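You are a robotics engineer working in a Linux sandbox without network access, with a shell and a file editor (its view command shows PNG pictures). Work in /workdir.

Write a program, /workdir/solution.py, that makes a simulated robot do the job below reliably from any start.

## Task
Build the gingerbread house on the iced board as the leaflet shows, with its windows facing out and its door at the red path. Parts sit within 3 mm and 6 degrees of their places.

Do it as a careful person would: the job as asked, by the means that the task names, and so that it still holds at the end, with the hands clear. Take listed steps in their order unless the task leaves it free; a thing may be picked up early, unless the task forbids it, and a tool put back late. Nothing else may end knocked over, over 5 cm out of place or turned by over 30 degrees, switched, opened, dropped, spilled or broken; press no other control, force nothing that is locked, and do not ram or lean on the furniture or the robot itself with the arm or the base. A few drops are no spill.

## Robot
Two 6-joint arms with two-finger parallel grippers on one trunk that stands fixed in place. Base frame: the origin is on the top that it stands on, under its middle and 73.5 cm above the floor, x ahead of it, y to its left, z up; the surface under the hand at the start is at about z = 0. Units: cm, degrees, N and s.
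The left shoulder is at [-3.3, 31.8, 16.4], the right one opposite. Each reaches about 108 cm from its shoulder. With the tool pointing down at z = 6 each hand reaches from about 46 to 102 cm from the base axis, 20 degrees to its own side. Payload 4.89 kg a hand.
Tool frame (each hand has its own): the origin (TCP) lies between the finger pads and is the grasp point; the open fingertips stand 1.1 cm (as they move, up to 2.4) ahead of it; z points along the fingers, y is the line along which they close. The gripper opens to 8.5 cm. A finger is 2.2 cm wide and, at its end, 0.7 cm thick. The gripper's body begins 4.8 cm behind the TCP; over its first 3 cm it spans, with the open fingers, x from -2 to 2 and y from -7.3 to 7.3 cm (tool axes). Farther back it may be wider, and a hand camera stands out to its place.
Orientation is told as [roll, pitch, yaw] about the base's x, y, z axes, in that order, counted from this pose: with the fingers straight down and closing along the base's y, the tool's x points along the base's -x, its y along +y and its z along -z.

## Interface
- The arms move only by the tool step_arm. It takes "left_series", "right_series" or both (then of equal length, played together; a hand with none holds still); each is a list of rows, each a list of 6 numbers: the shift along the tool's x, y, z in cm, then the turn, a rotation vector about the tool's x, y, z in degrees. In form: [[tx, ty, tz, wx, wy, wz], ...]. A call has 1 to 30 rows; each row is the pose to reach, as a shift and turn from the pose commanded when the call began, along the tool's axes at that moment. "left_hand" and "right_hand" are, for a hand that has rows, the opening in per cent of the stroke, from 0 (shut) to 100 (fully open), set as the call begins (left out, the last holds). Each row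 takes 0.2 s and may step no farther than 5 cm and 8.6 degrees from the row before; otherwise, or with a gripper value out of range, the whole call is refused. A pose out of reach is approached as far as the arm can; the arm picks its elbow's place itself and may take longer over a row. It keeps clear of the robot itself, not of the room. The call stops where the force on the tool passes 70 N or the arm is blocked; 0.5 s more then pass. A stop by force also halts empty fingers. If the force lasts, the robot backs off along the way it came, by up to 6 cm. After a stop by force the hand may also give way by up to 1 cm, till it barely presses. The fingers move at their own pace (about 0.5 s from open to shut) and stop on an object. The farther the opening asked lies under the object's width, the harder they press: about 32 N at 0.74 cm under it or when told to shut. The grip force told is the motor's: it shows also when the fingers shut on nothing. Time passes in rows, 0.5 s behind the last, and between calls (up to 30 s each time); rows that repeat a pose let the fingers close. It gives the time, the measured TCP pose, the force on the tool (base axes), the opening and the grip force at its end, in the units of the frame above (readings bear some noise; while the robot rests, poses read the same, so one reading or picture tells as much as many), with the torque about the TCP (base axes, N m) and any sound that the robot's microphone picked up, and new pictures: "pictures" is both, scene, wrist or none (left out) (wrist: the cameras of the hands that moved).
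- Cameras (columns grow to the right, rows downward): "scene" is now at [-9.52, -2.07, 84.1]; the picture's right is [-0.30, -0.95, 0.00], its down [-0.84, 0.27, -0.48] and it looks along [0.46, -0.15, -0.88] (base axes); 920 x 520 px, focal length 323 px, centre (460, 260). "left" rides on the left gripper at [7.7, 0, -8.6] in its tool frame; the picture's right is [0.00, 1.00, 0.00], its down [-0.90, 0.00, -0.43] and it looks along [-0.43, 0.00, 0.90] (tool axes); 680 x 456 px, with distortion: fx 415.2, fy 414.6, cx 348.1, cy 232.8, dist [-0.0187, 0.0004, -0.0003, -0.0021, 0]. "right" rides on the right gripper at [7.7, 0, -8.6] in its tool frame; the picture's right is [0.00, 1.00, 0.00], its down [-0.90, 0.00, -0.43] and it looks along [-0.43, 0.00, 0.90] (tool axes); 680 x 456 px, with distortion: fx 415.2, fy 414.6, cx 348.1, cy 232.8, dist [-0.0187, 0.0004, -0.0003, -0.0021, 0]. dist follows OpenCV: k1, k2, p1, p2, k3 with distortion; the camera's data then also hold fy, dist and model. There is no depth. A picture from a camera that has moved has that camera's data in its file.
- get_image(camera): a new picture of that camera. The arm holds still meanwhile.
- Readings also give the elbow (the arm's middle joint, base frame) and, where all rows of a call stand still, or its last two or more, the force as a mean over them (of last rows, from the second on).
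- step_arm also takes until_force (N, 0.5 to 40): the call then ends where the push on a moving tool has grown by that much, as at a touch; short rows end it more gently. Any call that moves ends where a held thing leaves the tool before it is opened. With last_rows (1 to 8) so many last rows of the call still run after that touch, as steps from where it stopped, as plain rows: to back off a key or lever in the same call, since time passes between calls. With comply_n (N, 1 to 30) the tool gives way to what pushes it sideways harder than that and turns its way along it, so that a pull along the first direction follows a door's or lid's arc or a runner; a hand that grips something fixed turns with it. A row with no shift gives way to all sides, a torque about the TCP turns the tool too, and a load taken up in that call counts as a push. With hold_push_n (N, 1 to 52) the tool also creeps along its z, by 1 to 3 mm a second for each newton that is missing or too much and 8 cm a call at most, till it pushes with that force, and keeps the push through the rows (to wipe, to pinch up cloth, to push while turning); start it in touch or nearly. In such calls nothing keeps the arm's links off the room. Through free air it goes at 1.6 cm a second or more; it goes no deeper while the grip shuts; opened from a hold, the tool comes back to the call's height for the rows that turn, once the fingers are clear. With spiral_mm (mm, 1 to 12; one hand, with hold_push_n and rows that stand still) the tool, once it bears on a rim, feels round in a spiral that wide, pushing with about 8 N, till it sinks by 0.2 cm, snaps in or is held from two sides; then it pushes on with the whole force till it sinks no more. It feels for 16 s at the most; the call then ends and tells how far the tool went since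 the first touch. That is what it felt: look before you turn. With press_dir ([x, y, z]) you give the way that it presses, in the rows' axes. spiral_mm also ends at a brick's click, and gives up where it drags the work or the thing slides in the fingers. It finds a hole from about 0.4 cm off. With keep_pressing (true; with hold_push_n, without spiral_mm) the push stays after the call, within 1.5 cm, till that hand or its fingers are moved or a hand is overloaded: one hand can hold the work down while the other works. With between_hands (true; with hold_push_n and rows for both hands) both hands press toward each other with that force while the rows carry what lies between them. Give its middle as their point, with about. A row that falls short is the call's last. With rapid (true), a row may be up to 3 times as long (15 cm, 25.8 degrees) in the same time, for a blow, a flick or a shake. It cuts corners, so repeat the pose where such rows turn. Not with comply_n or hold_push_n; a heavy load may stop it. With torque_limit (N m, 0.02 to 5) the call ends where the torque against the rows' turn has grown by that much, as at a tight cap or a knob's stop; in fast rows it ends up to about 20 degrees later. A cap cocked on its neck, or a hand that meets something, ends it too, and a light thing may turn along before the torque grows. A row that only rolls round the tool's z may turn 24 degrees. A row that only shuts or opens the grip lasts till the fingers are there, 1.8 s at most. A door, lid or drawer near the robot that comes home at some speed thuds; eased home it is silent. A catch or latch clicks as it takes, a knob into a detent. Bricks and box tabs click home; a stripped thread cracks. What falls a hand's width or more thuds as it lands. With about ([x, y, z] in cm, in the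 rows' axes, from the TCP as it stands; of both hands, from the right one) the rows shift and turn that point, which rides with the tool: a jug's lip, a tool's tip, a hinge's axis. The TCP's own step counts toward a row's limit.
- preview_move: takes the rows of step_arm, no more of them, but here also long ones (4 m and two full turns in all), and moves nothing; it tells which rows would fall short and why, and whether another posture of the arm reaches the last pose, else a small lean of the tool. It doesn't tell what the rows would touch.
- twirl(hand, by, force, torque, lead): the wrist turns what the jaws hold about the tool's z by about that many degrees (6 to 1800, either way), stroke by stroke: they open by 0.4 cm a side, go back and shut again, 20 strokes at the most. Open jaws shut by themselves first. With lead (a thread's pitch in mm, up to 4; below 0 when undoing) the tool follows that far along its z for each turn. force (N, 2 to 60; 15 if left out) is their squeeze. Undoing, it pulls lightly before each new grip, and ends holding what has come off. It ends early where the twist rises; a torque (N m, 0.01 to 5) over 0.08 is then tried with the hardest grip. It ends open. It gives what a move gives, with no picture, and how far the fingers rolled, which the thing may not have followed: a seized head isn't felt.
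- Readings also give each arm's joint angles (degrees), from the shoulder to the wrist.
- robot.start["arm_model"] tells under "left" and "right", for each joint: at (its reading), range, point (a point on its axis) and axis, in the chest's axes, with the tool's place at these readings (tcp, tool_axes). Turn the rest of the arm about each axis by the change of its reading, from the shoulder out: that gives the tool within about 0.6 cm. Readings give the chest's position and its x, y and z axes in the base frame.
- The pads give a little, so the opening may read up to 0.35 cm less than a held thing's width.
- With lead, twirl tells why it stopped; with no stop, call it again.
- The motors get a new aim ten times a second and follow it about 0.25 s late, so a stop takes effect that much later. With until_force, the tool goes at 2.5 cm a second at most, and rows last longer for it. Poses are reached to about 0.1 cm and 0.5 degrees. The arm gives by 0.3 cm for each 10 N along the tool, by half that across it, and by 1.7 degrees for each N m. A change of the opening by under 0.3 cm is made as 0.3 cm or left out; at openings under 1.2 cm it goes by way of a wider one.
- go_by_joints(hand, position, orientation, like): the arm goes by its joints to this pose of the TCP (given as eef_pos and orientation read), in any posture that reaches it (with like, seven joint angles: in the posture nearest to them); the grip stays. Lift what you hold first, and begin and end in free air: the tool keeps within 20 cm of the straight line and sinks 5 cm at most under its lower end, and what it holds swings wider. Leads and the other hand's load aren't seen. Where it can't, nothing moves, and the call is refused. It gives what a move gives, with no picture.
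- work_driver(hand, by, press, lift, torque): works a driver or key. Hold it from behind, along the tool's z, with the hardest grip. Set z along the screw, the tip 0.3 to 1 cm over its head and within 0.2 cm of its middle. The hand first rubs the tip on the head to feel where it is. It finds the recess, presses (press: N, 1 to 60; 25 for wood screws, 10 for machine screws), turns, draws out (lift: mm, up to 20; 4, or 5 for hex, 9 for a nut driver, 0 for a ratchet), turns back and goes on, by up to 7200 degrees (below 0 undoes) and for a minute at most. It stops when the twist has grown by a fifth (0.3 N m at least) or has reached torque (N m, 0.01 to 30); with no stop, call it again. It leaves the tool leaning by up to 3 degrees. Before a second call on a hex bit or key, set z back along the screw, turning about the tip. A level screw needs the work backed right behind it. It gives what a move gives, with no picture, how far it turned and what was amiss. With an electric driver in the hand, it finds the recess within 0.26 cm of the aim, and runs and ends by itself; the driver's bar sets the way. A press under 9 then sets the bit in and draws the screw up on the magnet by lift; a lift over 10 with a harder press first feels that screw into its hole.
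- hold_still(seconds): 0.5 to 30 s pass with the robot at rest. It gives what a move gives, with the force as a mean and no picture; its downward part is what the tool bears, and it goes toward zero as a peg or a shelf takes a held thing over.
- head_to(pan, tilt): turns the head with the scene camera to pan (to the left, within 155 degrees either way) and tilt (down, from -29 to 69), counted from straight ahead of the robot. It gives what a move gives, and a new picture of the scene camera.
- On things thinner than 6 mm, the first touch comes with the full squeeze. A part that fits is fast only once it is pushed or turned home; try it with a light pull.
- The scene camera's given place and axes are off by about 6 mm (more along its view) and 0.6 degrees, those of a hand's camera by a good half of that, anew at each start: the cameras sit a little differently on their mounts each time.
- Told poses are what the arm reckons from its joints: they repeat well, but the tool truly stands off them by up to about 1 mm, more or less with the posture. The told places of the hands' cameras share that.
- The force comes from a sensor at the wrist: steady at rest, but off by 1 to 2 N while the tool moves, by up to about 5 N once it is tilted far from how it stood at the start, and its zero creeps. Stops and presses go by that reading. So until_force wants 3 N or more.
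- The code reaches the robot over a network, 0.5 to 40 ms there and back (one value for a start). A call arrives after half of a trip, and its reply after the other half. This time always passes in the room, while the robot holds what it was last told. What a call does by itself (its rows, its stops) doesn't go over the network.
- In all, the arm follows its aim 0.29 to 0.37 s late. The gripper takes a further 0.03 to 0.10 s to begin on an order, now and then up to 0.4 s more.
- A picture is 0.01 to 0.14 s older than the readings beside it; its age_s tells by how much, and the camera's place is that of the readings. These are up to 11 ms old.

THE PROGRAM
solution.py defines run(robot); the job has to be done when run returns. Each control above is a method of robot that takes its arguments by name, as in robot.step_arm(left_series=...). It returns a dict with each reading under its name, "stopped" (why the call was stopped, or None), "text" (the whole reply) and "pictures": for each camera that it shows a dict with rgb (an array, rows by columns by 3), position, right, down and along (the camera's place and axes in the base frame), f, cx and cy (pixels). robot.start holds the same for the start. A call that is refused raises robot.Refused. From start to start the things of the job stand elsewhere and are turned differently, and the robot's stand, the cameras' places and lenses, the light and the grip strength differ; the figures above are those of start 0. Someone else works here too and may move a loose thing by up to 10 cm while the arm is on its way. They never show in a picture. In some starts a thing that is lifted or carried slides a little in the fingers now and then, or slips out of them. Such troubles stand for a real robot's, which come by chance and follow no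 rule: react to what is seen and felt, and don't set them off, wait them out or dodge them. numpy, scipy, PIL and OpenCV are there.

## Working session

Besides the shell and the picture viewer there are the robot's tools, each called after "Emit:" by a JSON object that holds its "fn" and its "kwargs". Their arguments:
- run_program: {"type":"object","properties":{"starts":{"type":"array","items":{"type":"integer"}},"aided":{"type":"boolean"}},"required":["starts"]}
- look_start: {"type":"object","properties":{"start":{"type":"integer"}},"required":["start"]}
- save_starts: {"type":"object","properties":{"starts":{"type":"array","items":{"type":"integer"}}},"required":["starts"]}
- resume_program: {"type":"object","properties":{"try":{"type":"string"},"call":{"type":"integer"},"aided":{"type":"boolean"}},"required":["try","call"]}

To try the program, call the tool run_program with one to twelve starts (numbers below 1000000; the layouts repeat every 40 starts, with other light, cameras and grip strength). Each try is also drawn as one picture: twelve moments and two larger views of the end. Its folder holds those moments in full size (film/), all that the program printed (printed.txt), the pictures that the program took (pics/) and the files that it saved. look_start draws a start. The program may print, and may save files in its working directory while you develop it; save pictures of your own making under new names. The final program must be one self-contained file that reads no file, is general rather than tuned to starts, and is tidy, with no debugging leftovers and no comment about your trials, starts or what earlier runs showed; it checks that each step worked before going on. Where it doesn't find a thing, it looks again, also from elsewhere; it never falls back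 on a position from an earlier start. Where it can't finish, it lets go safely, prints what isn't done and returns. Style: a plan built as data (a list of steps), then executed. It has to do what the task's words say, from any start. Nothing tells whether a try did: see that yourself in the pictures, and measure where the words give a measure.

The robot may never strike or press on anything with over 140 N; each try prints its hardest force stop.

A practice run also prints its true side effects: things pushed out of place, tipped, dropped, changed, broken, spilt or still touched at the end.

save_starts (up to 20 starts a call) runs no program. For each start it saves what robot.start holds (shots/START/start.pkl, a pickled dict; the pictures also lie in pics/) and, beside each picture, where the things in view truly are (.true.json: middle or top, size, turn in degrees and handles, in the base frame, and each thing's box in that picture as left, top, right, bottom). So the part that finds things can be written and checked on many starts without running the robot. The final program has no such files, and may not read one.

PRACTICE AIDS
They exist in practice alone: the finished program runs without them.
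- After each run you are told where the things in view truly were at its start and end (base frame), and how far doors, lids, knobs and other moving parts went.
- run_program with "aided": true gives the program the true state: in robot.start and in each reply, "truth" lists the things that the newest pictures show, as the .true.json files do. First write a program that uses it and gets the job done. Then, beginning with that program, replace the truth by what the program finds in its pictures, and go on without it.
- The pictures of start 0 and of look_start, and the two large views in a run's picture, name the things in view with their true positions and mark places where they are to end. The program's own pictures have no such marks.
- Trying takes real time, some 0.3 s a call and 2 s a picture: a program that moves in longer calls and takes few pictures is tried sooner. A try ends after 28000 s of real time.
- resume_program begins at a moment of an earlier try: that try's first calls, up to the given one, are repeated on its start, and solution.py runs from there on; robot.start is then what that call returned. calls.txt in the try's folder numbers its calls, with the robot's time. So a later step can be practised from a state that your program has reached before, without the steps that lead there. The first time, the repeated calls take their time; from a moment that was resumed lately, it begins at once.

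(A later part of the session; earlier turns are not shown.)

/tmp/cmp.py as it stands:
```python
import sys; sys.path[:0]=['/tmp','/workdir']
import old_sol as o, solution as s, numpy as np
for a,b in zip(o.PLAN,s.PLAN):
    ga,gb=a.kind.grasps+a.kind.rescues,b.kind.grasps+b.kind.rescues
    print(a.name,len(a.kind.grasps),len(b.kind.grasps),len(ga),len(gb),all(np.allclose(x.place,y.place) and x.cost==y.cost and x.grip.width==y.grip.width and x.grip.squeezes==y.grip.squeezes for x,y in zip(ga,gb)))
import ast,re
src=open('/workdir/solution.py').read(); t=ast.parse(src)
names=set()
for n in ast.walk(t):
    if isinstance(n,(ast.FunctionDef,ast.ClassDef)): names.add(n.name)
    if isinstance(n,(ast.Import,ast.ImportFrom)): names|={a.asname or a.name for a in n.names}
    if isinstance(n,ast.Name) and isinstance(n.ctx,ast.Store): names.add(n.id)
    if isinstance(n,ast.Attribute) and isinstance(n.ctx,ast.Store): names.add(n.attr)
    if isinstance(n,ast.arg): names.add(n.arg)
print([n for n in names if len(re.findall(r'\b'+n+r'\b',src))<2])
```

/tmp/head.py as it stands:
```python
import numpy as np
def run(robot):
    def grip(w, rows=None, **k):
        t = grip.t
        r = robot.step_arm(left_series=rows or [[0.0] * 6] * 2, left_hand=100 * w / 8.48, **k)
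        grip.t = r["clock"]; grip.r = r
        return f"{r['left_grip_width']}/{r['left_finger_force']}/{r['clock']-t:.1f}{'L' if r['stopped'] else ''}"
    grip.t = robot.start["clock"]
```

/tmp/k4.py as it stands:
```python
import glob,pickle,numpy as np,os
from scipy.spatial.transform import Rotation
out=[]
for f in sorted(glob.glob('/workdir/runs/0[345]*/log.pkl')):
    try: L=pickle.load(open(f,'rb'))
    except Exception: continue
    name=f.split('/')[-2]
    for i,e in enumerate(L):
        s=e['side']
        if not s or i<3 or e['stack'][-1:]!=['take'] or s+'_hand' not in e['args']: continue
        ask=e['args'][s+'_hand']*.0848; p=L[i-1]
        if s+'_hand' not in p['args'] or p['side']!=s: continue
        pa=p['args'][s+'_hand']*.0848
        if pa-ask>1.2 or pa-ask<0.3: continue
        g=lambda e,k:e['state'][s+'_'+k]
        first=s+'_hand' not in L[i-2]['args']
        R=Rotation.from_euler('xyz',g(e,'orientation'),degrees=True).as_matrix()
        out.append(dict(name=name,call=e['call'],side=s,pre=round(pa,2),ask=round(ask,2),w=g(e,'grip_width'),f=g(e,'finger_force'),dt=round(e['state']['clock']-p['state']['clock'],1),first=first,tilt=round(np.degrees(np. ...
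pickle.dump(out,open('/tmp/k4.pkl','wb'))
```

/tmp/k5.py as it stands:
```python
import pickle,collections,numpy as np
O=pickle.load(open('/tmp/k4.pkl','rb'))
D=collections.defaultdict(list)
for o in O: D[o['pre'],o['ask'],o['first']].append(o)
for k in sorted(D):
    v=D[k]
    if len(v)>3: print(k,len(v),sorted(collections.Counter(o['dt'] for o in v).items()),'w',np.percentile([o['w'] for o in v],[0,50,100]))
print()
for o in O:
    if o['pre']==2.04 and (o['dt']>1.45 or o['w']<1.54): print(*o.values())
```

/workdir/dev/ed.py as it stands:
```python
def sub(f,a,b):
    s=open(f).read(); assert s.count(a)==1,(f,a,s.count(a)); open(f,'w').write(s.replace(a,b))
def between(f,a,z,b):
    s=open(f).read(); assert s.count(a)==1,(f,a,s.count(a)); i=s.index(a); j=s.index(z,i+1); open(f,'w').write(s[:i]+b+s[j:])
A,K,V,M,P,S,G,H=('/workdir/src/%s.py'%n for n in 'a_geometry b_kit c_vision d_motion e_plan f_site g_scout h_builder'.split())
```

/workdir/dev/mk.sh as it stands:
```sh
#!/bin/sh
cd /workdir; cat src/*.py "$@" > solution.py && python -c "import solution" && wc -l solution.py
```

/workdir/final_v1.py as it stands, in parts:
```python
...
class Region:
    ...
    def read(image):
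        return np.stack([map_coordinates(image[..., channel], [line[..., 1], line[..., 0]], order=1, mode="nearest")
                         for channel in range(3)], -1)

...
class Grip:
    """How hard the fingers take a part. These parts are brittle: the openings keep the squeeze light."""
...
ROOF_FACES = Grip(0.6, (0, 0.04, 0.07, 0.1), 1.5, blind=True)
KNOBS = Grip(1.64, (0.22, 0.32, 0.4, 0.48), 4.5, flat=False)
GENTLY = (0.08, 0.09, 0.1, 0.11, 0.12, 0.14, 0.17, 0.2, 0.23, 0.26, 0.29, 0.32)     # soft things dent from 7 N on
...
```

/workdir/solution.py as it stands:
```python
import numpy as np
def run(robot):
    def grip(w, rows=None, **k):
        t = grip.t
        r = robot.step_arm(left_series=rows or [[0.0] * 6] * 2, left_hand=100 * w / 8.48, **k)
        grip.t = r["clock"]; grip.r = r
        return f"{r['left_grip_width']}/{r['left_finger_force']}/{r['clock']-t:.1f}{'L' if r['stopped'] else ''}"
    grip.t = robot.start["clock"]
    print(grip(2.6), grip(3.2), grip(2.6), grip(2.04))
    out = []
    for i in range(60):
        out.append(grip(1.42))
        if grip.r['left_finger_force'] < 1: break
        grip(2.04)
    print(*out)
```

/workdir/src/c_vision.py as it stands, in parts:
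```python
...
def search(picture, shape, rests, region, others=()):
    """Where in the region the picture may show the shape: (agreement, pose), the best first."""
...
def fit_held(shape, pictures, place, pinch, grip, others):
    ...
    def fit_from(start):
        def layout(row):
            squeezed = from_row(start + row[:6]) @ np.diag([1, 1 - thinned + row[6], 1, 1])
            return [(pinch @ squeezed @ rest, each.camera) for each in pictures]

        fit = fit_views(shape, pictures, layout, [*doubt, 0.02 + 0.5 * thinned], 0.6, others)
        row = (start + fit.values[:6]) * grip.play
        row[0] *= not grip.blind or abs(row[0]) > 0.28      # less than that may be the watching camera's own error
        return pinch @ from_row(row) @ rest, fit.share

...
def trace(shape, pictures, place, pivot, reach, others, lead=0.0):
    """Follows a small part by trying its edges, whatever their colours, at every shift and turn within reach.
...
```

```bash
cd /workdir && sed -i 's/np.arccos(R\[2,2\])/np.arccos(min(R[2,2],1))/' /tmp/k4.py && python /tmp/k4.py && python /tmp/k5.py | cut -c1-260
```

```text
(1.3, 0.3, True) 15 [(1.2, 6), (1.3, 4), (1.4, 1), (1.5, 2), (1.6, 2)] w [0.4  0.47 0.48]
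(1.3, 0.42, False) 17 [(1.2, 4), (1.3, 13)] w [0.45 0.6  0.61]
(1.3, 0.46, True) 483 [(1.0, 11), (1.1, 14), (1.2, 130), (1.3, 216), (1.4, 44), (1.5, 49), (1.6, 7), (1.7, 2), (1.8, 1), (5.8, 2), (5.9, 6), (6.0, 1)] w [0.36 0.58 0.64]
(2.04, 1.32, False) 40 [(1.0, 3), (1.1, 4), (1.2, 14), (1.3, 15), (1.4, 2), (1.5, 2)] w [1.28 1.59 1.61]
(2.04, 1.32, True) 76 [(1.0, 6), (1.1, 2), (1.2, 22), (1.3, 39), (1.4, 5), (1.5, 2)] w [1.55 1.59 1.61]
(2.04, 1.42, True) 94 [(1.0, 3), (1.1, 4), (1.2, 26), (1.3, 40), (1.4, 6), (1.5, 8), (1.7, 3), (1.8, 2), (2.0, 1), (2.2, 1)] w [1.39 1.6  1.65]
(2.4, 1.74, False) 12 [(1.2, 7), (1.3, 2), (1.4, 2), (1.6, 1)] w [1.76 1.8  1.88]
(2.4, 1.78, False) 13 [(1.0, 2), (1.2, 8), (1.3, 2), (2.1, 1)] w [1.8  1.8  2.75]
(2.4, 1.82, False) 22 [(1.0, 2), (1.1, 2), (1.2, 9), (1.3, 4), (1.4, 1), (1.5, 1), (1.8, 1), (2.0, 1), (2.2, 1)] w [1.8  1.87 1.97]
(2.4, 1.83, False) 4 [(1.3, 4)] w [1.85 1.9  1.97]
(2.4, 1.86, True) 57 [(1.0, 7), (1.1, 3), (1.2, 17), (1.3, 18), (1.4, 1), (1.5, 4), (1.6, 1), (1.7, 5), (2.1, 1)] w [1.84 1.96 1.97]
(2.4, 1.91, False) 11 [(1.1, 1), (1.2, 2), (1.3, 7), (1.4, 1)] w [1.95 1.96 2.  ]
(2.4, 1.92, True) 23 [(1.0, 4), (1.1, 2), (1.2, 8), (1.3, 8), (1.6, 1)] w [1.95 1.99 2.01]
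(2.6, 1.75, True) 99 [(1.0, 1), (1.1, 3), (1.2, 30), (1.3, 36), (1.4, 10), (1.5, 7), (1.6, 2), (1.7, 1), (1.9, 2), (2.0, 3), (2.1, 2), (2.2, 2)] w [1.79 2.11 2.29]
(2.6, 2.1, False) 16 [(1.1, 4), (1.2, 4), (1.3, 8)] w [2.15 2.16 2.21]
(2.6, 2.11, False) 12 [(1.0, 1), (1.2, 2), (1.3, 6), (1.4, 2), (1.5, 1)] w [2.15 2.16 2.2 ]
(2.6, 2.12, True) 76 [(1.0, 10), (1.1, 5), (1.2, 21), (1.3, 35), (1.4, 4), (1.5, 1)] w [2.15 2.2  2.21]
(6.4, 5.3, False) 6 [(1.2, 1), (1.3, 5)] w [5.15 5.35 5.63]
(6.4, 5.45, False) 9 [(1.2, 3), (1.3, 4), (1.4, 2)] w [5.43 5.71 5.8 ]
(6.4, 5.6, False) 9 [(1.1, 1), (1.2, 1), (1.3, 5), (1.4, 1), (1.5, 1)] w [5.68 5.8  5.88]
(6.4, 5.7, True) 4 [(1.1, 1), (1.2, 1), (1.3, 1), (1.4, 1)] w [5.76 5.87 5.89]
(6.4, 5.72, False) 4 [(1.3, 1), (1.7, 1), (1.8, 1), (1.9, 1)] w [5.79  5.855 5.89 ]
(6.4, 5.75, True) 9 [(1.1, 1), (1.3, 3), (1.4, 1), (1.5, 1), (1.6, 1), (1.8, 1), (2.1, 1)] w [5.71 5.88 5.91]
(6.4, 5.77, False) 4 [(1.3, 2), (1.4, 2)] w [5.89 5.92 5.92]
(6.4, 5.82, False) 4 [(1.3, 4)] w [5.92 5.92 5.92]
(6.4, 5.87, False) 4 [(1.1, 1), (1.3, 2), (1.5, 1)] w [5.92  5.935 5.95 ]
(6.4, 5.92, True) 4 [(1.2, 2), (1.3, 2)] w [5.95 5.95 6.02]
(7.2, 6.28, False) 10 [(1.0, 1), (1.2, 7), (1.3, 2)] w [6.31 6.31 6.31]
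(7.2, 6.38, False) 11 [(1.2, 8), (1.3, 3)] w [6.43 6.43 6.61]
(7.2, 6.5, True) 11 [(1.2, 7), (1.3, 4)] w [6.53 6.53 6.64]

034_start15 154 left 2.04 1.32 1.56 9.5 1.5 True 15 3.38 False [1.5, -0.8, 0.6]
038_start39 194 right 2.04 1.32 1.55 8.8 1.5 True 15 3.42 False [1.4, -0.4, 0.8]
047_start37 124 left 2.04 1.42 1.6 6.0 1.5 True 0 3.14 False [-0.7, 0.2, -0.7]
048_start44 142 right 2.04 1.42 1.6 6.2 1.5 True 0 3.24 False [-0.5, -0.3, 0.1]
048_start46 223 right 2.04 1.42 1.52 44.3 1.7 True 16 3.34 False [-0.3, -0.1, 0.5]
048_start46 315 right 2.04 1.42 1.52 4.8 1.8 True 37 10.79 False [1.4, 0.1, -1.2]
048_start48 160 right 2.04 1.42 1.55 4.9 2.2 True 30 3.4 False [0.2, -0.1, 0.5]
048_start50 141 left 2.04 1.42 1.6 6.5 1.5 True 0 3.18 False [-0.3, 1.2, 0.1]
052_start205 158 left 2.04 1.42 1.61 6.4 2.0 True 15 3.38 False [0.5, 0.9, -0.6]
052_start208 152 right 2.04 1.42 1.6 4.5 1.7 True 30 3.36 False [0.9, 0.1, -0.2]
052_start209 144 right 2.04 1.42 1.6 6.5 1.5 True 0 3.19 False [0.5, 0.0, 0.2]
052_start212 116 left 2.04 1.42 1.59 6.1 1.7 True 0 3.17 False [0.8, 0.0, 0.8]
052_start212 140 right 2.04 1.42 1.59 6.4 1.5 True 0 3.09 False [0.7, -0.8, -0.5]
052_start231 326 left 2.04 1.42 1.39 0.0 1.3 True 71 26.12 False [2.4, 0.4, 1.6]
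052_start231 328 left 2.04 1.32 1.28 0.1 1.0 False 71 26.11 False [2.4, 0.3, 1.8]
052_start231 330 left 2.04 1.24 1.19 0.0 1.2 False 71 26.1 False [2.1, 0.4, 1.6]
052_start231 332 left 2.04 1.16 1.19 0.0 1.3 False 71 26.17 False [2.1, 0.4, 1.3]
052_start232 128 left 2.04 1.42 1.6 6.5 1.5 True 0 3.14 False [0.0, -0.5, 0.3]
053_start245 218 left 2.04 1.42 1.44 0.2 1.8 True 15 3.46 True [0.1, 0.2, 0.0]
053_start245 220 left 2.04 1.32 1.37 0.6 1.5 False 15 3.45 True [0.2, 0.3, 0.0]
053_start245 222 left 2.04 1.24 1.32 2.8 1.6 False 15 3.45 True [0.2, 0.4, -0.1]
053_start245 224 left 2.04 1.16 1.27 2.7 1.9 False 15 3.45 True [0.2, 0.4, -0.7]
053_start249 198 right 2.04 1.32 1.58 7.6 1.5 False 0 3.18 False [-0.4, 0.1, 1.3]
053_start252 146 right 2.04 1.42 1.56 5.8 1.5 True 15 3.44 False [0.5, 0.3, 0.4]
053_start271 179 right 2.04 1.42 1.6 5.9 1.5 True 15 3.36 False [-0.1, -0.1, 0.7]
```

```bash
cd /workdir && cp /tmp/head.py solution.py; cat >> solution.py <<'EOF'
    rng = np.random.default_rng(0); at = np.zeros(3)
    for ask, n in ((1.32, 40), (1.24, 15), (1.16, 5), (1.42, 40)):
        out = []
        for i in range(n):
            out.append(grip(ask))
            if grip.r['left_finger_force'] < 1.5: print(ask, *out); return
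            grip(3.6)
            y = grip.r['left_eef_pos']
            new = np.array([rng.uniform(-.15, .15), (0.1 if i % 2 else -0.1), rng.uniform(-0.05, 0.12)])
            grip(2.04, [[*(new - at), 0, 0, 0]] * 2); at = new
        print(ask, *out)
EOF
```

```text
(no output)
```

Emit:
{"fn": "resume_program", "kwargs": {"try": "053_start245", "call": 217}}

```text
start 245: the program ran to its end; ended at 844 s after 187 calls; force stops 0; side effects: house roof1 broken; house roof1 is still touched; picture: runs/057_start245/film.png
truly, at the start (base frame, cm): iced stone board middle [35.4, -10.3, 1.1], turned -96.0 degrees; gingerbread wall middle [23.5, 11.5, 3.4], turned -90.0 degrees; gingerbread wall middle [29.5, 11.5, 3.4], turned -90.0 degrees; door gable middle [35.5, 11.5, 5.9], turned -90.0 degrees; window gable middle [41.5, 11.5, 6.6], turned -90.0 degrees; gingerbread roof middle [27.6, -35.1, 1.1], turned 80.0 degrees; gingerbread roof middle [11.4, -28.2, 1.1], turned -177.0 degrees; pink ridge wafer middle [10.9, -16.1, 0.8], turned -121.0 degrees; red chimney middle [38.5, -31.9, 1.5], turned 31.0 degrees; biscuit tree middle [43.5, -35.5, 3.7], turned -90.0 degrees; biscuit tree middle [43.5, -28.7, 3.7], turned -90.0 degrees; orange lollipop middle [55.0, -37.1, 1.2], turned -118.0 degrees; gingerbread leaflet middle [58.0, -11.9, 13.3], turned -91.0 degrees
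truly, at the end (base frame, cm): iced stone board middle [35.4, -10.3, 1.1], turned -96.0 degrees; window gable middle [39.3, -10.8, 7.6], turned 83.0 degrees; gingerbread roof middle [35.8, -6.3, 8.9], turned 84.0 degrees; gingerbread roof middle [11.6, -28.6, 1.1], turned -177.0 degrees; pink ridge wafer middle [10.9, -16.1, 0.8], turned -121.0 degrees; red chimney middle [38.5, -31.9, 1.5], turned 31.0 degrees; biscuit tree middle [43.5, -35.5, 3.7], turned -90.0 degrees; biscuit tree middle [43.5, -28.7, 3.7], turned -90.0 degrees; orange lollipop middle [55.0, -37.1, 1.2], turned -118.0 degrees
1.32 1.56/8.9/2.0 1.56/8.7/2.1 1.56/11.0/1.2 1.56/11.0/1.4 1.56/11.2/1.4 1.56/11.7/1.4 1.56/8.6/1.5 1.56/8.6/2.0 1.56/11.3/1.4 1.56/11.1/1.4 1.56/12.0/1.5 1.56/9.0/1.2 1.56/11.6/1.4 1.56/8.5/1.6 1.56/10.4/1.3 1.56/11.0/1.5 1.56/10.6/1.2 1.56/9.1/2.0 1.56/8.0/1.2 1.56/10.6/1.3 1.56/8.4/2.0 1.56/11.0/1.4 1.56/11.2/1.4 1.56/10.7/1.1 1.56/12.0/1.5 1.56/10.9/1.4 1.56/11.0/1.4 1.56/11.0/1.0 1.56/11.2/1.5 1.56/10.4/1.2 1.56/8.5/1.4 1.56/8.6/1.6 1.56/10.8/1.4 1.56/11.8/1.5 1.56/11.8/1.4 1.56/8.4/2.0 1.56/10.8/1.2 1.56/11.8/1.5 1.56/9.1/1.4 1.56/9.5/2.0
1.24 1.51/15.0/1.4 1.56/15.5/1.2 1.56/16.4/1.3 1.56/14.3/1.2 1.51/16.3/1.2 1.56/13.9/1.0 1.51/15.7/1.3 1.56/13.7/1.3 1.56/15.7/1.2 1.56/12.2/1.6 1.51/15.4/1.4 1.51/13.9/1.3 1.51/15.9/1.2 1.51/14.2/1.2 1.56/15.8/1.2
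1.16 1.51/18.6/1.2 1.51/16.2/1.5 1.51/16.0/1.4 1.51/15.8/1.4 1.51/15.7/1.4
1.42 1.56/4.2/1.3 1.56/4.2/1.2 1.49/0.0/1.7L
```

```bash
cd /workdir && cp /tmp/head.py solution.py; cat >> solution.py <<'EOF'
    rng = np.random.default_rng(1); at = np.zeros(3)
    for ask, n in ((1.26, 45), (1.16, 4), (1.08, 3)):
        out = []
        for i in range(n):
            out.append(grip(ask))
            if grip.r['left_finger_force'] < 1.5: print(ask, *out); return
            grip(3.6)
            new = np.array([rng.uniform(-.15, .15), (0.15 if i % 2 else -0.15) * rng.uniform(.3, 1), rng.uniform(-0.12, 0.15)])
            grip(2.04, [[*(new - at), 0, 0, 0]] * 2); at = new
        print(ask, *out)
    grip(3.6, [[0, 0, -3, 0, 0, 0], [0, 0, -6, 0, 0, 0]])
EOF
```

```text
(no output)
```

Emit:
{"fn": "resume_program", "kwargs": {"try": "053_start245", "call": 217}}

```text
start 245: the program ran to its end; ended at 799 s after 157 calls; force stops 0; side effects: none; picture: runs/058_start245/film.png
truly, at the start (base frame, cm): iced stone board middle [35.4, -10.3, 1.1], turned -96.0 degrees; gingerbread wall middle [23.5, 11.5, 3.4], turned -90.0 degrees; gingerbread wall middle [29.5, 11.5, 3.4], turned -90.0 degrees; door gable middle [35.5, 11.5, 5.9], turned -90.0 degrees; window gable middle [41.5, 11.5, 6.6], turned -90.0 degrees; gingerbread roof middle [27.6, -35.1, 1.1], turned 80.0 degrees; gingerbread roof middle [11.4, -28.2, 1.1], turned -177.0 degrees; pink ridge wafer middle [10.9, -16.1, 0.8], turned -121.0 degrees; red chimney middle [38.5, -31.9, 1.5], turned 31.0 degrees; biscuit tree middle [43.5, -35.5, 3.7], turned -90.0 degrees; biscuit tree middle [43.5, -28.7, 3.7], turned -90.0 degrees; orange lollipop middle [55.0, -37.1, 1.2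], turned -118.0 degrees; gingerbread leaflet middle [58.0, -11.9, 13.3], turned -91.0 degrees
truly, at the end (base frame, cm): iced stone board middle [35.4, -10.3, 1.1], turned -96.0 degrees; gingerbread wall middle [34.9, -13.9, 4.4], turned -6.0 degrees; window gable middle [39.3, -10.8, 7.6], turned 83.0 degrees; gingerbread roof middle [11.5, -28.4, 1.1], turned -177.0 degrees; pink ridge wafer middle [10.9, -16.1, 0.8], turned -121.0 degrees; red chimney middle [38.5, -31.9, 1.5], turned 31.0 degrees; biscuit tree middle [43.5, -35.5, 3.7], turned -90.0 degrees; biscuit tree middle [43.5, -28.7, 3.7], turned -90.0 degrees; orange lollipop middle [55.0, -37.1, 1.2], turned -118.0 degrees
1.26 1.56/11.0/1.2 1.56/10.8/1.3 1.56/14.1/1.2 1.56/13.8/1.2 1.56/10.4/1.4 1.56/10.7/1.2 1.56/11.0/1.3 1.56/13.8/1.2 1.56/14.8/1.2 1.56/10.8/1.2 1.56/12.0/1.2 1.56/13.9/1.2 1.56/14.0/1.2 1.56/14.2/1.2 1.56/14.1/1.2 1.56/13.8/1.3 1.56/14.6/1.2 1.56/14.0/1.2 1.56/13.8/1.2 1.56/14.1/1.2 1.56/10.8/1.3 1.56/14.2/1.2 1.51/13.4/1.2 1.56/13.6/1.2 1.56/11.0/1.3 1.56/12.4/1.2 1.56/13.1/1.2 1.56/13.8/1.0 1.56/10.9/1.2 1.56/13.5/1.2 1.56/10.6/1.2 1.56/12.1/1.2 1.56/14.0/1.0 1.56/14.5/1.3 1.56/10.9/1.2 1.56/12.9/1.8 1.56/11.0/1.2 1.56/13.4/1.3 1.56/10.9/1.3 1.56/12.1/1.2 1.56/10.3/1.2 1.56/12.7/1.8 1.56/12.5/1.3 1.56/11.1/1.2 1.56/14.2/1.2
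1.16 1.51/18.7/1.2 1.51/16.2/1.5 1.49/15.3/1.5 1.49/16.0/1.4
1.08 1.49/20.8/1.2 1.44/18.5/1.4 1.49/18.8/1.3
```

```bash
cd /workdir; grep -n "grasp6.0<" -A17 runs/048_start46/trace.txt | grep -E "take|\. (left|right)" | head -12 | cut -c1-170; grep -l "take .* roof grasp6.8" runs/*/trace.txt; grep -c "" /dev/null; grep -h "take .* \(tree\|gable\) grasp\(1.6\|4.2\|3.35\|1.2\)<" runs/0[345]*/trace.txt | cut -c1-100 | head
```

```text
84:  [50 167s] take right wall grasp6.0<2.58,2.01,3.00 h-8.0 t90.0>
85-    [51 182s]   . right w 8.08 f 0.0 F [0.3, -0.1, -0.4] z 16.42  
90-    [53 189s]   . right w 8.08 f 0.0 F [-0.2, -0.4, 0.0] z 7.91  
95-    [54 193s]   . right w 8.08 f 0.1 F [-0.9, 0.5, -0.4] z 4.27  
100-    [55 194s]   . right w 8.08 f 0.0 F [-0.3, 0.0, 0.0] z 4.24  
101-    [56 196s]   . right w 6.48 f 0.1 F [-0.1, 0.0, 0.1] z 4.23  
runs/048_start46/trace.txt
runs/052_start231/trace.txt
runs/053_start245/trace.txt
0
  [158 507s] take right gable grasp1.2<4.16,2.53,8.14 h-12.3 t83.9>
  [185 601s] take right gable grasp1.2<3.93,2.40,7.87 h0.0 t90.0>
```

```bash
cd /workdir && sed 's/left_/right_/g' /tmp/head.py > solution.py; cat >> solution.py <<'EOF'
    rng = np.random.default_rng(1); at = np.zeros(3)
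    for ask, n in ((5.62, 20), (5.55, 6), (5.47, 3), (5.7, 25), (5.4, 2), (5.3, 2), (5.2, 2)):
        out = []
        for i in range(n):
            out.append(grip(ask))
            if grip.r['right_finger_force'] < 1.5 or grip.r['stopped']: print(ask, *out); return
            grip(8.0)
            new = np.array([0, (0.15 if i % 2 else -0.15) * rng.uniform(.3, 1), rng.uniform(-0.08, 0.0)])
            grip(6.4, [[*(new - at), 0, 0, 0]] * 2); at = new
        print(ask, *out)
    grip(8, [[0, 0, -3, 0, 0, 0], [0, 0, -6, 0, 0, 0]])
EOF
```

```text
(no output)
```

Emit:
{"fn": "resume_program", "kwargs": {"try": "048_start46", "call": 56}}

```text
start 46: the program ran to its end; ended at 198 s after 1 calls; force stops 0; side effects: house board is still touched; house wall0 is still touched; picture: runs/059_start46/film.png
truly, at the start (base frame, cm): iced stone board middle [40.7, -17.0, 1.1], turned -91.0 degrees; gingerbread wall middle [28.5, 6.5, 3.4], turned -90.0 degrees; gingerbread wall middle [34.5, 6.5, 3.4], turned -90.0 degrees; door gable middle [40.5, 6.5, 5.9], turned -90.0 degrees; window gable middle [46.5, 6.5, 6.6], turned -90.0 degrees; gingerbread roof middle [22.3, -28.8, 1.1], turned -138.0 degrees; gingerbread roof middle [38.9, -38.1, 1.1], turned 179.0 degrees; pink ridge wafer middle [13.8, -8.6, 0.8], turned -68.0 degrees; biscuit tree middle [48.5, -40.5, 3.7], turned -90.0 degrees; biscuit tree middle [48.5, -33.7, 3.7], turned -90.0 degrees; orange lollipop middle [30.4, -41.4, 1.2], turned 30.0 degrees; gingerbread leaflet middle [62.9, -16.0, 13.3], turned -90.0 degrees; black round brush middle [43.0, 26.0, 6.9], turned -90.0 degrees
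truly, at the end (base frame, cm): iced stone board middle [40.7, -17.0, 1.1], turned -91.0 degrees; gingerbread wall middle [40.6, -16.1, 2.3], turned 179.0 degrees; gingerbread wall middle [34.5, 6.5, 3.4], turned -90.0 degrees; door gable middle [40.5, 6.5, 5.9], turned -90.0 degrees; window gable middle [46.5, 6.5, 6.6], turned -90.0 degrees; gingerbread roof middle [22.3, -28.8, 1.1], turned -138.0 degrees; gingerbread roof middle [38.9, -38.1, 1.1], turned 179.0 degrees; pink ridge wafer middle [13.8, -8.6, 0.8], turned -68.0 degrees; biscuit tree middle [48.5, -40.5, 3.7], turned -90.0 degrees; biscuit tree middle [48.5, -33.7, 3.7], turned -90.0 degrees; orange lollipop middle [30.4, -41.4, 1.2], turned 30.0 degrees; gingerbread leaflet middle [62.9, -16.0, 13.3], turned -90.0 degrees; pink round brush middle [43.0, 31.0, 6.9], turned -90.0 degrees; black round brush middle [43.0, 26.0, 6.9], turned -90.0 degrees; red paint pot middle [33.0, 31.5, 1.2], turned -90.0 degrees
5.62 5.68/0.1/2.0L
```

```bash
cd /workdir && cat > /tmp/e3.py <<'EOF'
exec(open('/workdir/dev/ed.py').read())
sub(P,'KNOBS = Grip(1.64, (0.22, 0.32, 0.4, 0.48), 4.5, flat=False)','KNOBS = Grip(1.64, (0.4, 0.48), 4.5, flat=False)       # a smaller squeeze can set off the jaws\' whole force')
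EOF
python /tmp/e3.py; cp final_v1.py solution.py; for s in 207 231 239 271 279 247 248 249 269 264 252; do echo "$s: $(grep -E 'lower (left|right) (gable|wall)' runs/053_start$s/trace.txt | sed -E 's/.*lower (l|r)[a-z]+ (.).*-> /\1\2/' | tr '\n' ' ')"; done; n=$(grep -n "do window gable" runs/053_start207/trace.txt | head -1 | cut -d: -f1); sed -n "$n,+110p" runs/053_start207/trace.txt | grep -E "set_in|fit_held|lower|TRUE|SETBACK|show|post_watcher .*->" | cut -c1-200 | uniq | head -50
```

```text
207: lw-0.04  rw0.18  rg2.46  rg2.76  rg3.18  rg2.81  rg0.20  rw0.61  rw0.19  lg0.20  rg0.24  
231: rw0.59  rw0.17  rw0.05  rg0.01  rg0.31  rg0.13  
239: lw-0.06  rw-0.16  rg0.13  rg-0.06  
271: rw0.26  rw0.71  rw0.76  rw0.65  rw0.79  rw0.13  rg0.10  rg0.30  rg0.19  
279: lw0.07  rw0.20  rg0.51  rg0.10  rg0.34  rg0.11  
247: lw0.34  lw0.29  rw0.23  rg0.25  rg0.23  
248: lw-0.04  rw-0.10  rg0.12  rg0.22  
249: rw0.03  rw0.54  rw0.54  rw0.34  rw0.11  rg0.12  rg0.30  
269: lw0.06  rw0.70  rw0.16  rg2.88  rg-0.09  rg0.07  
264: lw-0.05  rw0.08  rg0.14  rg0.21  
252: rw0.11  rw0.14  rg0.22  rg-0.02  
    [86 313s]   TRUE held off (tool) [0.03 0.05 0.02] yaw -90.0 tilt 0 vs <41.48,-18.50,4.57 h-90.2 t0.4>
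    [86 313s] set_in right gable gable<40.25,-39.32,1.39 h92.1 t0.1>
        [87 319s]   TRUE held off (tool) [ 0.06 -0.02 -0.07] yaw 128.0 tilt 1 vs <41.35,-35.67,19.78 h127.7 t0.3>
        [88 322s]   TRUE held off (tool) [-0.    0.02  0.01] yaw 92.0 tilt 0 vs <40.30,-39.19,13.46 h91.9 t0.1>
      [89 327s] post_watcher  -> left 
      [90 328s]   TRUE held off (tool) [0.01 0.02 0.01] yaw 92.0 tilt 0 vs <40.30,-39.20,13.46 h91.9 t0.1>
        [90 328s] fit_held  -> (<40.30,-39.37,13.61 h91.9 t1.2> 0.81) 
      [91 331s]   TRUE held off (tool) [0.08 0.05 0.14] yaw 92.0 tilt 1 vs <40.27,-39.29,10.39 h91.9 t0.2>
        [92 338s]   TRUE held off (tool) [0.08 0.02 0.15] yaw 92.0 tilt 2 vs <40.17,-39.22,6.10 h92.4 t0.6>
        [93 341s]   TRUE held off (tool) [0.04 0.07 0.14] yaw 92.0 tilt 5 vs <40.25,-39.26,3.79 h91.9 t0.2>
        [94 342s]   TRUE held off (tool) [0.06 0.06 0.12] yaw 92.0 tilt 4 vs <40.26,-39.27,3.87 h91.9 t0.2>
      [94 342s] lower right gable <40.25,-39.22,1.40 h92.0 t0.2> [-0. -0.  1.] .. -> 2.46 
      [95 343s]   TRUE held off (tool) [0.03 0.06 0.11] yaw 92.0 tilt 4 vs <40.23,-39.17,4.36 h91.9 t0.6>
      [97 345s]   TRUE held off (tool) [0.04 0.05 0.1 ] yaw 92.0 tilt 4 vs <40.25,-39.20,4.35 h91.9 t0.5>
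        [97 345s] fit_held  -> (<40.27,-39.73,4.50 h91.9 t3.9> 0.69) 
      [98 347s]   TRUE held off (tool) [0.09 0.03 0.22] yaw 92.0 tilt 0 vs <40.29,-39.21,4.36 h92.0 t0.2>
        [99 349s]   TRUE held off (tool) [0.07 0.02 0.24] yaw 92.0 tilt 4 vs <40.21,-39.19,3.98 h92.0 t0.2>
        [100 350s]   TRUE held off (tool) [0.12 0.05 0.22] yaw 92.0 tilt 4 vs <40.19,-39.24,4.16 h92.0 t0.3>
      [100 350s] lower right gable <40.25,-39.22,1.40 h92.0 t0.2> [-0. -0.  1.] .. -> 2.76 
      [101 351s]   TRUE held off (tool) [0.09 0.04 0.22] yaw 92.0 tilt 3 vs <40.25,-39.28,4.66 h92.0 t0.4>
      [103 353s]   TRUE held off (tool) [0.08 0.03 0.18] yaw 92.0 tilt 3 vs <40.26,-39.27,4.62 h92.0 t0.4>
        [103 353s] fit_held  -> (<40.27,-39.62,4.72 h92.0 t2.6> 0.81) 
      [104 354s]   TRUE held off (tool) [0.1  0.04 0.27] yaw 92.0 tilt 1 vs <40.26,-39.02,4.60 h92.0 t0.2>
        [105 356s]   TRUE held off (tool) [0.14 0.01 0.27] yaw 92.0 tilt 1 vs <40.19,-39.16,4.39 h92.0 t0.2>
        [106 357s]   TRUE held off (tool) [ 0.15 -0.01  0.26] yaw 92.0 tilt 1 vs <40.21,-39.17,4.58 h92.0 t0.2>
      [106 357s] lower right gable <40.24,-39.09,1.40 h92.0 t0.2> [-0. -0.  1.] .. -> 3.18 
      [107 358s]   TRUE held off (tool) [0.13 0.07 0.35] yaw 92.0 tilt 1 vs <40.23,-39.06,4.97 h92.0 t0.2>
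      [109 360s]   TRUE held off (tool) [0.13 0.04 0.35] yaw 92.0 tilt 1 vs <40.26,-39.06,4.97 h92.0 t0.2>
        [109 360s] fit_held  -> (<40.26,-38.98,4.93 h92.0 t0.9> 0.72) 
      [110 362s]   TRUE held off (tool) [ 0.15 -0.02  0.27] yaw 92.0 tilt 0 vs <40.24,-39.37,5.09 h92.1 t0.2>
        [111 364s]   TRUE held off (tool) [0.17 0.05 0.19] yaw 92.0 tilt 3 vs <40.27,-39.38,4.11 h92.1 t0.2>
        [112 365s]   TRUE held off (tool) [0.17 0.05 0.19] yaw 92.0 tilt 3 vs <40.27,-39.38,4.21 h92.1 t0.2>
      [112 365s] lower right gable <40.25,-39.34,1.40 h92.0 t0.2> [-0. -0.  1.] .. -> 2.81 
      [113 370s]   TRUE held off (tool) [0.11 0.02 0.23] yaw 92.0 tilt 3 vs <40.20,-39.32,10.46 h92.1 t0.2>
    [113 370s] SETBACK in set_in the window gable does not go in
      [113 370s] set_in right gable gable<41.47,-18.49,0.43 h-89.8 t0.2>
          [115 379s]   TRUE held off (tool) [ 0.11 -0.02  0.21] yaw -125.0 tilt 6 vs <42.56,-23.22,18.26 h-125.5 t3.2>
          [116 382s]   TRUE held off (tool) [0.11 0.04 0.21] yaw -90.0 tilt 3 vs <41.44,-18.48,8.04 h-89.8 t0.2>
        [117 388s] post_watcher  -> left 
        [118 389s]   TRUE held off (tool) [0.11 0.04 0.21] yaw -90.0 tilt 3 vs <41.44,-18.48,8.04 h-89.8 t0.2>
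          [118 389s] fit_held  -> (<41.44,-18.18,7.89 h-89.8 t2.3> 0.88) 
        [119 392s]   TRUE held off (tool) [ 0.16 -0.    0.07] yaw -90.0 tilt 0 vs <41.49,-18.53,4.59 h-89.8 t0.1>
          [120 398s]   TRUE held off (tool) [0.19 0.01 0.13] yaw -90.0 tilt 0 vs <41.54,-18.51,0.75 h-89.8 t0.4>
          [121 401s]   TRUE held off (tool) [0.17 0.01 0.04] yaw -90.0 tilt 0 vs <41.51,-18.48,0.46 h-89.8 t0.4>
          [122 402s]   TRUE held off (tool) [0.19 0.02 0.04] yaw -90.0 tilt 0 vs <41.52,-18.46,0.55 h-89.8 t0.5>
        [122 402s] lower right gable <41.51,-18.52,0.36 h-89.9 t0.1> [-0.  0.  1.] .. -> 0.20 
      [126 407s] set_in  -> ( ) 
```

```bash
cd /workdir && cat > /tmp/f.py <<'EOF'
import glob,re,numpy as np
rows=[]
for f in sorted(glob.glob('/workdir/runs/04[78]*/trace.txt')+glob.glob('/workdir/runs/05[23]*/trace.txt')):
    L=open(f).read().split('\n'); cur=None
    for i,l in enumerate(L):
        m=re.search(r'set_in (left|right) (wall|gable) ',l)
        if m: cur=m.group(2); fit=None; continue
        if not cur: continue
        t=re.search(r'TRUE held off \(tool\) \[(.*?)\] yaw \S+ tilt (\d+) vs <(\S+),(\S+),(\S+) h\S+ t(\S+)>',l)
        if t and fit is None: last=t
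        g=re.search(r'fit_held  -> \(<(\S+),(\S+),(\S+) h\S+ t(\S+)> (\S+)\)',l)
        if g and fit is None: fit=g
        w=re.search(r'lower .* -> (\S+)',l)
        if w:
            if fit:
                d=np.array(fit.group(1,2,3),float)-np.array(last.group(3,4,5),float); tr=np.array(last.group(1).split(),float)
                rows.append((f.split('/')[-2],cur,round(np.hypot(*d[:2]),2),round(d[2],2),float(fit.group(4)),float(fit.group(5)),tr,int(last.group(2)),float(w.group(1))))
            cur=None
print(len(rows))
for r in sorted(rows,key=lambda r:np.hypot(r[2],r[3])):
    if np.hypot(r[2],r[3])>0.15 or np.linalg.norm(r[6])>0.22 or r[7]>1 or r[1]=='gable' and r[8]>1: print(*r)
EOF
python /tmp/f.py
```

```text
186
053_start269 gable 0.02 0.03 0.5 0.76 [0.14 0.01 0.05] 0 2.88
047_start38 gable 0.12 0.03 0.3 0.96 [0.04 0.02 0.  ] 0 2.94
052_start239 gable 0.13 0.05 0.4 0.72 [-0.07 -0.04 -0.05] 1 2.53
053_start207 wall 0.02 0.15 0.4 0.91 [ 0.03  0.05 -0.01] 0 0.61
053_start231 gable 0.02 0.15 0.6 0.82 [ 0.    0.04 -0.06] 0 0.01
053_start249 wall 0.02 0.15 0.4 0.85 [-0.02  0.04 -0.08] 0 0.11
052_start209 gable 0.01 0.16 0.2 0.73 [-0.12 -0.04 -0.06] 1 0.09
052_start239 wall 0.01 0.16 1.1 0.9 [ 0.06  0.03 -0.13] 1 0.21
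052_start212 gable 0.03 0.16 0.2 0.71 [ 0.09 -0.09 -0.07] 0 0.19
052_start231 wall 0.03 0.16 0.1 0.8 [ 0.    0.03 -0.09] 0 0.1
053_start245 wall 0.03 0.16 0.2 0.87 [ 0.04 -0.01 -0.05] 0 0.65
052_start205 gable 0.1 0.13 0.2 0.92 [ 0.13 -0.01 -0.11] 0 0.08
047_start45 wall 0.09 0.14 0.1 0.93 [ 0.09 -0.07  0.01] 0 -0.06
047_start32 wall 0.16 0.05 0.6 0.84 [ 0.08  0.   -0.  ] 1 0.14
053_start248 gable 0.04 0.17 0.5 0.9 [ 0.07 -0.11 -0.15] 0 0.22
052_start209 gable 0.09 0.15 0.1 0.89 [-0.07 -0.07 -0.06] 0 -0.07
053_start207 gable 0.02 0.18 0.2 1.0 [ 0.01  0.07 -0.06] 0 0.24
048_start56 wall 0.18 -0.03 1.8 0.85 [ 0.06 -0.03  0.1 ] 1 0.22
053_start247 gable 0.03 0.18 0.2 0.8 [-0.   -0.04 -0.1 ] 0 0.25
053_start271 wall 0.03 0.18 0.3 0.93 [ 0.11 -0.03 -0.02] 0 0.71
052_start207 gable 0.17 0.07 0.4 0.92 [-0.03  0.03  0.03] 0 0.15
052_start218 gable 0.01 0.19 0.3 0.91 [ 0.03  0.02 -0.12] 0 0.22
052_start231 gable 0.19 0.01 0.3 0.66 [0.04 0.01 0.02] 0 2.4
053_start207 wall 0.01 0.19 0.1 0.75 [-0.1  -0.05 -0.06] 0 -0.04
052_start239 gable 0.08 0.18 0.3 0.91 [ 0.11  0.02 -0.08] 0 0.25
053_start271 wall 0.0 0.2 0.4 0.83 [-0.02 -0.01 -0.09] 0 0.26
053_start264 gable 0.02 0.2 0.7 0.97 [ 0.01 -0.01 -0.13] 1 0.21
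047_start33 gable 0.16 0.13 0.7 0.78 [ 0.13 -0.03  0.03] 1 0.28
052_start208 gable 0.03 -0.21 0.8 0.83 [ 0.04 -0.04  0.23] 0 0.19
053_start279 gable 0.05 0.21 0.4 0.81 [ 0.07 -0.03 -0.09] 0 0.34
053_start247 gable 0.02 0.22 0.3 0.91 [ 0.08 -0.05 -0.02] 0 0.23
048_start50 gable 0.07 0.21 0.2 0.83 [-0.02 -0.01 -0.03] 0 0.27
047_start29 gable 0.12 0.19 0.7 0.97 [ 0.02 -0.    0.04] 1 0.25
053_start207 gable 0.17 0.15 1.2 0.81 [0.01 0.02 0.01] 0 2.46
053_start271 gable 0.02 0.23 0.5 0.79 [ 0.03  0.05 -0.09] 1 0.3
052_start207 gable 0.09 0.22 0.1 0.9 [ 0.01  0.   -0.03] 0 0.38
052_start239 gable 0.18 0.16 0.0 0.7 [ 0.07 -0.01 -0.04] 0 0.82
047_start37 gable 0.03 -0.25 0.5 0.89 [-0.01  0.08  0.24] 1 0.14
052_start231 gable 0.04 0.25 0.3 0.95 [ 0.04  0.02 -0.09] 0 0.27
052_start207 wall 0.13 0.22 0.2 0.76 [-0.07 -0.01  0.04] 0 0.82
053_start252 gable 0.02 -0.26 0.6 0.83 [-0.   -0.02  0.36] 0 0.22
052_start207 gable 0.23 0.13 1.0 0.78 [0.03 0.   0.  ] 0 2.5
052_start224 gable 0.14 0.23 0.7 0.9 [ 0.1  -0.04 -0.08] 1 0.3
053_start249 gable 0.01 0.27 0.5 0.81 [ 0.02 -0.01 -0.09] 1 0.3
048_start48 gable 0.13 -0.26 0.5 0.85 [0.07 0.02 0.3 ] 0 2.92
048_start48 gable 0.04 0.29 1.0 0.74 [ 0.07  0.03 -0.02] 0 0.34
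053_start207 gable 0.3 -0.15 2.3 0.88 [0.11 0.04 0.21] 3 0.2
048_start41 gable 0.06 -0.34 0.4 0.91 [-0.06 -0.04  0.37] 0 0.21
053_start279 gable 0.06 -0.41 0.7 0.93 [-0.03 -0.04  0.47] 0 0.51
048_start56 gable 0.07 -0.58 0.3 0.84 [ 0.05 -0.02  0.67] 0 0.16
052_start231 gable 0.05 -0.59 0.1 0.77 [0.06 0.04 0.71] 0 0.23
053_start247 wall 0.01 -0.93 0.3 0.85 [-0.03  0.07  1.11] 0 0.34
052_start208 gable 0.09 -1.4 1.2 0.8 [ 0.08 -0.04  1.59] 0 0.29
053_start231 gable 0.01 -1.56 0.1 0.83 [0.02 0.03 1.79] 0 0.31
053_start252 wall 0.0 -1.71 0.1 0.81 [ 0.06 -0.05  1.86] 0 0.11
```

```bash
cd /workdir && cat > /tmp/e4.py <<'EOF'
exec(open('/workdir/dev/ed.py').read())
sub(V,'''        row[0] *= not grip.blind or abs(row[0]) > 0.28      # less than that may be the watching camera's own error
''','''        if grip.blind:                  # a slight shift or turn sideways may be the watching camera's own error
            row[[0, 4]] *= np.abs(row[[0, 4]]) > (0.28, 1.5)
''')
EOF
python /tmp/e4.py; dev/mk.sh; awk 'length>120{print FILENAME": "FNR}' solution.py; python /tmp/cmp.py 2>&1 | tail -8; grep -nE "truth|open\(|pickle|TODO|debug|start [0-9]" solution.py; diff final_v1.py solution.py | head -220; cp solution.py final_v2.py
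```

```text
2400 solution.py
left roof 120 120 416 416 False
right roof 120 120 416 416 False
ridge wafer 90 90 212 268 False
chimney 28 28 64 64 True
left tree 28 28 232 232 True
right tree 28 28 232 232 True
lollipop 34 34 292 292 True
[]
11c11
< from scipy.ndimage import map_coordinates, uniform_filter1d
---
> from scipy.ndimage import gaussian_filter, map_coordinates, uniform_filter1d
308a309
> ICED = WALL, DOOR_GABLE, WINDOW_GABLE, ROOF         # only their colours tell which way round these are
337a339,352
> def table_tone(tones):
>     """The table's tone among a camera's pixels: a common bluish one, with the whites their usual step away."""
>     tones, cells = tones[tones[:, 0] > 4.35], np.arange(-0.6, 0.6, 0.01)
>     counts = gaussian_filter(np.histogram2d(*tones[:, 1:].T, np.r_[cells, 0.6] - 0.005)[0], 1.8)
>     whites = np.roll(counts, np.rint(-100 * PALETTE[COLOUR["white"], 1:]).astype(int), (0, 1))
>     usual = np.exp(-((cells[:, None] + 0.16) ** 2 + (cells - 0.1) ** 2) / (2 * 0.09 ** 2))
>     best = np.unravel_index((usual * counts * (whites + 0.01 * counts.max())).argmax(), counts.shape)
>     middle = np.r_[5.05, cells[list(best)]]
>     for _ in range(3):
>         near = (np.abs(tones - middle) < [0.7, 0.04, 0.04]).all(1)
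>         middle = np.median(tones[near], axis=0) if near.any() else middle
>     return middle
> 
> 
339c354
<     """A picture without distortion, and the camera that took it."""
---
>     """A picture without distortion, and the camera that took it; its colours are judged with earlier ones."""
341c356
<     def __init__(self, data):
---
>     def __init__(self, data, earlier=()):
349c364,365
<         self.table, self.tint = self.table_tone()
---
>         self.samples = [*earlier, self.tone[::8, ::8].reshape(-1, 3)][:16]
>         self.tint = table_tone(np.vstack(self.samples))
353,361d368
<     def table_tone(self):
<         """The size and the tone of the largest bluish area."""
<         tones = self.tone[::4, ::4].reshape(-1, 3)
<         middle = np.array([5.05, -0.13, 0.075])
<         for width in (0.1, 0.07, 0.04, 0.04):
<             near = (np.abs(tones - middle) < [0.7, width, width]).all(1)
<             middle = np.median(tones[near], axis=0) if near.sum() > 200 else middle
<         return near.sum(), middle
< 
661c668,671
<         return pinch @ from_row((start + fit.values[:6]) * grip.play) @ rest, fit.share
---
>         row = (start + fit.values[:6]) * grip.play
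>         if grip.blind:                  # a slight shift or turn sideways may be the watching camera's own error
>             row[[0, 4]] *= np.abs(row[[0, 4]]) > (0.28, 1.5)
>         return pinch @ from_row(row) @ rest, fit.share
836a847,866
> def flips(shape):
>     """The half turns that leave the outline of the shape's main solid about as it is."""
>     body = shape.solids[0]
>     middle = pose(apply(body.frame, body.middle))
>     return [middle @ turn(axis, 180) @ inverse(middle) for axis in ((Z,) if body.frame is UPRIGHT else (X, Y, Z))]
> 
> 
> def preference(pictures, shape, place, rival, scene):
>     """Above 0 where the pixels that would tell two poses apart speak for the rival."""
>     total = 0.0
>     for picture in pictures:
>         outline = picture.pixels(np.vstack([apply(each, corners(shape)) for each in (place, rival)]))
>         low, high = np.clip([outline.min(0), outline.max(0)], 0, picture.size - 1).astype(int)
>         pixels = np.mgrid[low[0]:high[0]:2, low[1]:high[1]:2].reshape(2, -1).T
>         colours = np.array([picture.cast(pixels, [(shape.solids, each), *scene])[1] for each in (place, rival)])
>         chances = picture.chances()[pixels[:, 1], pixels[:, 0], colours].astype(float)
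>         total += np.diff(np.log(chances + 0.1), axis=0)[0, colours.min(0) >= 0].sum()
>     return total
> 
> 
967a998
> @dataclass
970,972c1001,1004
< 
<     def __init__(self, linkage, blocks, rest):
<         self.linkage, self.blocks, self.rest = linkage, blocks, rest
---
>     linkage: Linkage
>     blocks: list
>     rest: np.ndarray                # balls over the rest of the robot
>     caution: float                  # the part of the reserve round its own base that can be given up
988c1020
<                                  ball_gap(np.hstack([wrist, hand]), upper[:, :15]) - 2.3,
---
>                                  ball_gap(np.hstack([wrist, hand]), upper[:, :15]) - 1.3 - self.caution,
1034d1065
<         self.table = (0, None)              # the most table that a picture has shown, and its tone
1109,1111c1140
<         self.latest = Picture(self.link.state["pictures"][self.side])
<         self.table = max((self.latest.table, self.latest.tint), self.table, key=lambda seen: seen[0])
<         self.latest.tint = self.table[1]
---
>         self.latest = Picture(self.link.state["pictures"][self.side], self.latest.samples)
1242c1271
< KNOBS = Grip(1.64, (0.22, 0.32, 0.4, 0.48), 4.5, flat=False)
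---
> KNOBS = Grip(1.64, (0.4, 0.48), 4.5, flat=False)       # a smaller squeeze can set off the jaws' whole force
1266c1295,1296
<               along_wafer((4.8, -4.8), (45, -45, 60, -60, 72, -72)) + along_wafer((0, 3, -3), TILTS, OVERTURNED)
---
>               along_wafer((4.8, -4.8, 5.2, -5.2), (45, -45, 53, -53, 60, -60, 66, -66, 72, -72))
>               + along_wafer((0, 3, -3), TILTS, OVERTURNED)
1523c1553,1554
<         if max(mark for _, mark in found) < 0.6:
---
>         place, mark = max(found, key=lambda pair: pair[1])
>         if mark < 0.6:
1527,1529c1558,1564
<             found += [vouch(pictures, part.shape, place, scene)
<                       for place in guesses(views, part.shape, Clearance(part.middle, solid))]
<         place, mark = max(found, key=lambda pair: pair[1])
---
>             found = [vouch(pictures, part.shape, guess, scene)
>                      for guess in guesses(views, part.shape, Clearance(part.middle, solid))]
>             place, mark = max([(place, mark), *(pair for pair in found if pair[1] > mark + 0.06)],
>                               key=lambda pair: pair[1])
>         if part.shape in ICED:
>             twins = [place] + [vouch(pictures, part.shape, place @ flip, scene)[0] for flip in flips(part.shape)]
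>             place = max(twins, key=partial(preference, pictures, part.shape, place, scene=scene))
1562c1597,1598
<         return Space(arm.linkage, self.site.keep_out() + self.site.blocks(but), np.vstack([MAST, body]))
---
>         blocks = self.site.keep_out() + self.site.blocks(but)
>         return Space(arm.linkage, blocks, np.vstack([MAST, body]), self.site.caution)
1573c1609
<         if way is None or Space(arm.linkage, [], space.rest).gap(joints, arm.width, load)[0] < -0.5:
---
>         if way is None or replace(space, blocks=[]).gap(joints, arm.width, load)[0] < -0.5:
1597c1633
<         space = Space(arm.linkage, self.space(arm, but).blocks, np.vstack([MAST, body + [0, 0, 0, 1.3]]))
---
>         space = replace(self.space(arm, but), rest=np.vstack([MAST, body + [0, 0, 0, 1.3]]))
2246c2282,2283
<             if left < (0.45 if attempt else 0.3) or attempt >= 2 and left < seat.depth - 0.4:
---
>             entered, on_rim, too_high = left < seat.depth - 0.4, left > seat.depth - 0.2, left > seat.depth + 0.6
>             if left < (0.45 if attempt else 0.3) or attempt >= 2 and entered and left < 2:      # it settles from there
2248,2249c2285
<             on_rim, too_high = left > seat.depth - 0.2, left > seat.depth + 0.6
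<             if attempt == len(NUDGES) - 1 or too_high and plumbed:
---
>             if attempt == len(NUDGES) - 1 or attempt >= 3 and entered or too_high and plumbed:
```

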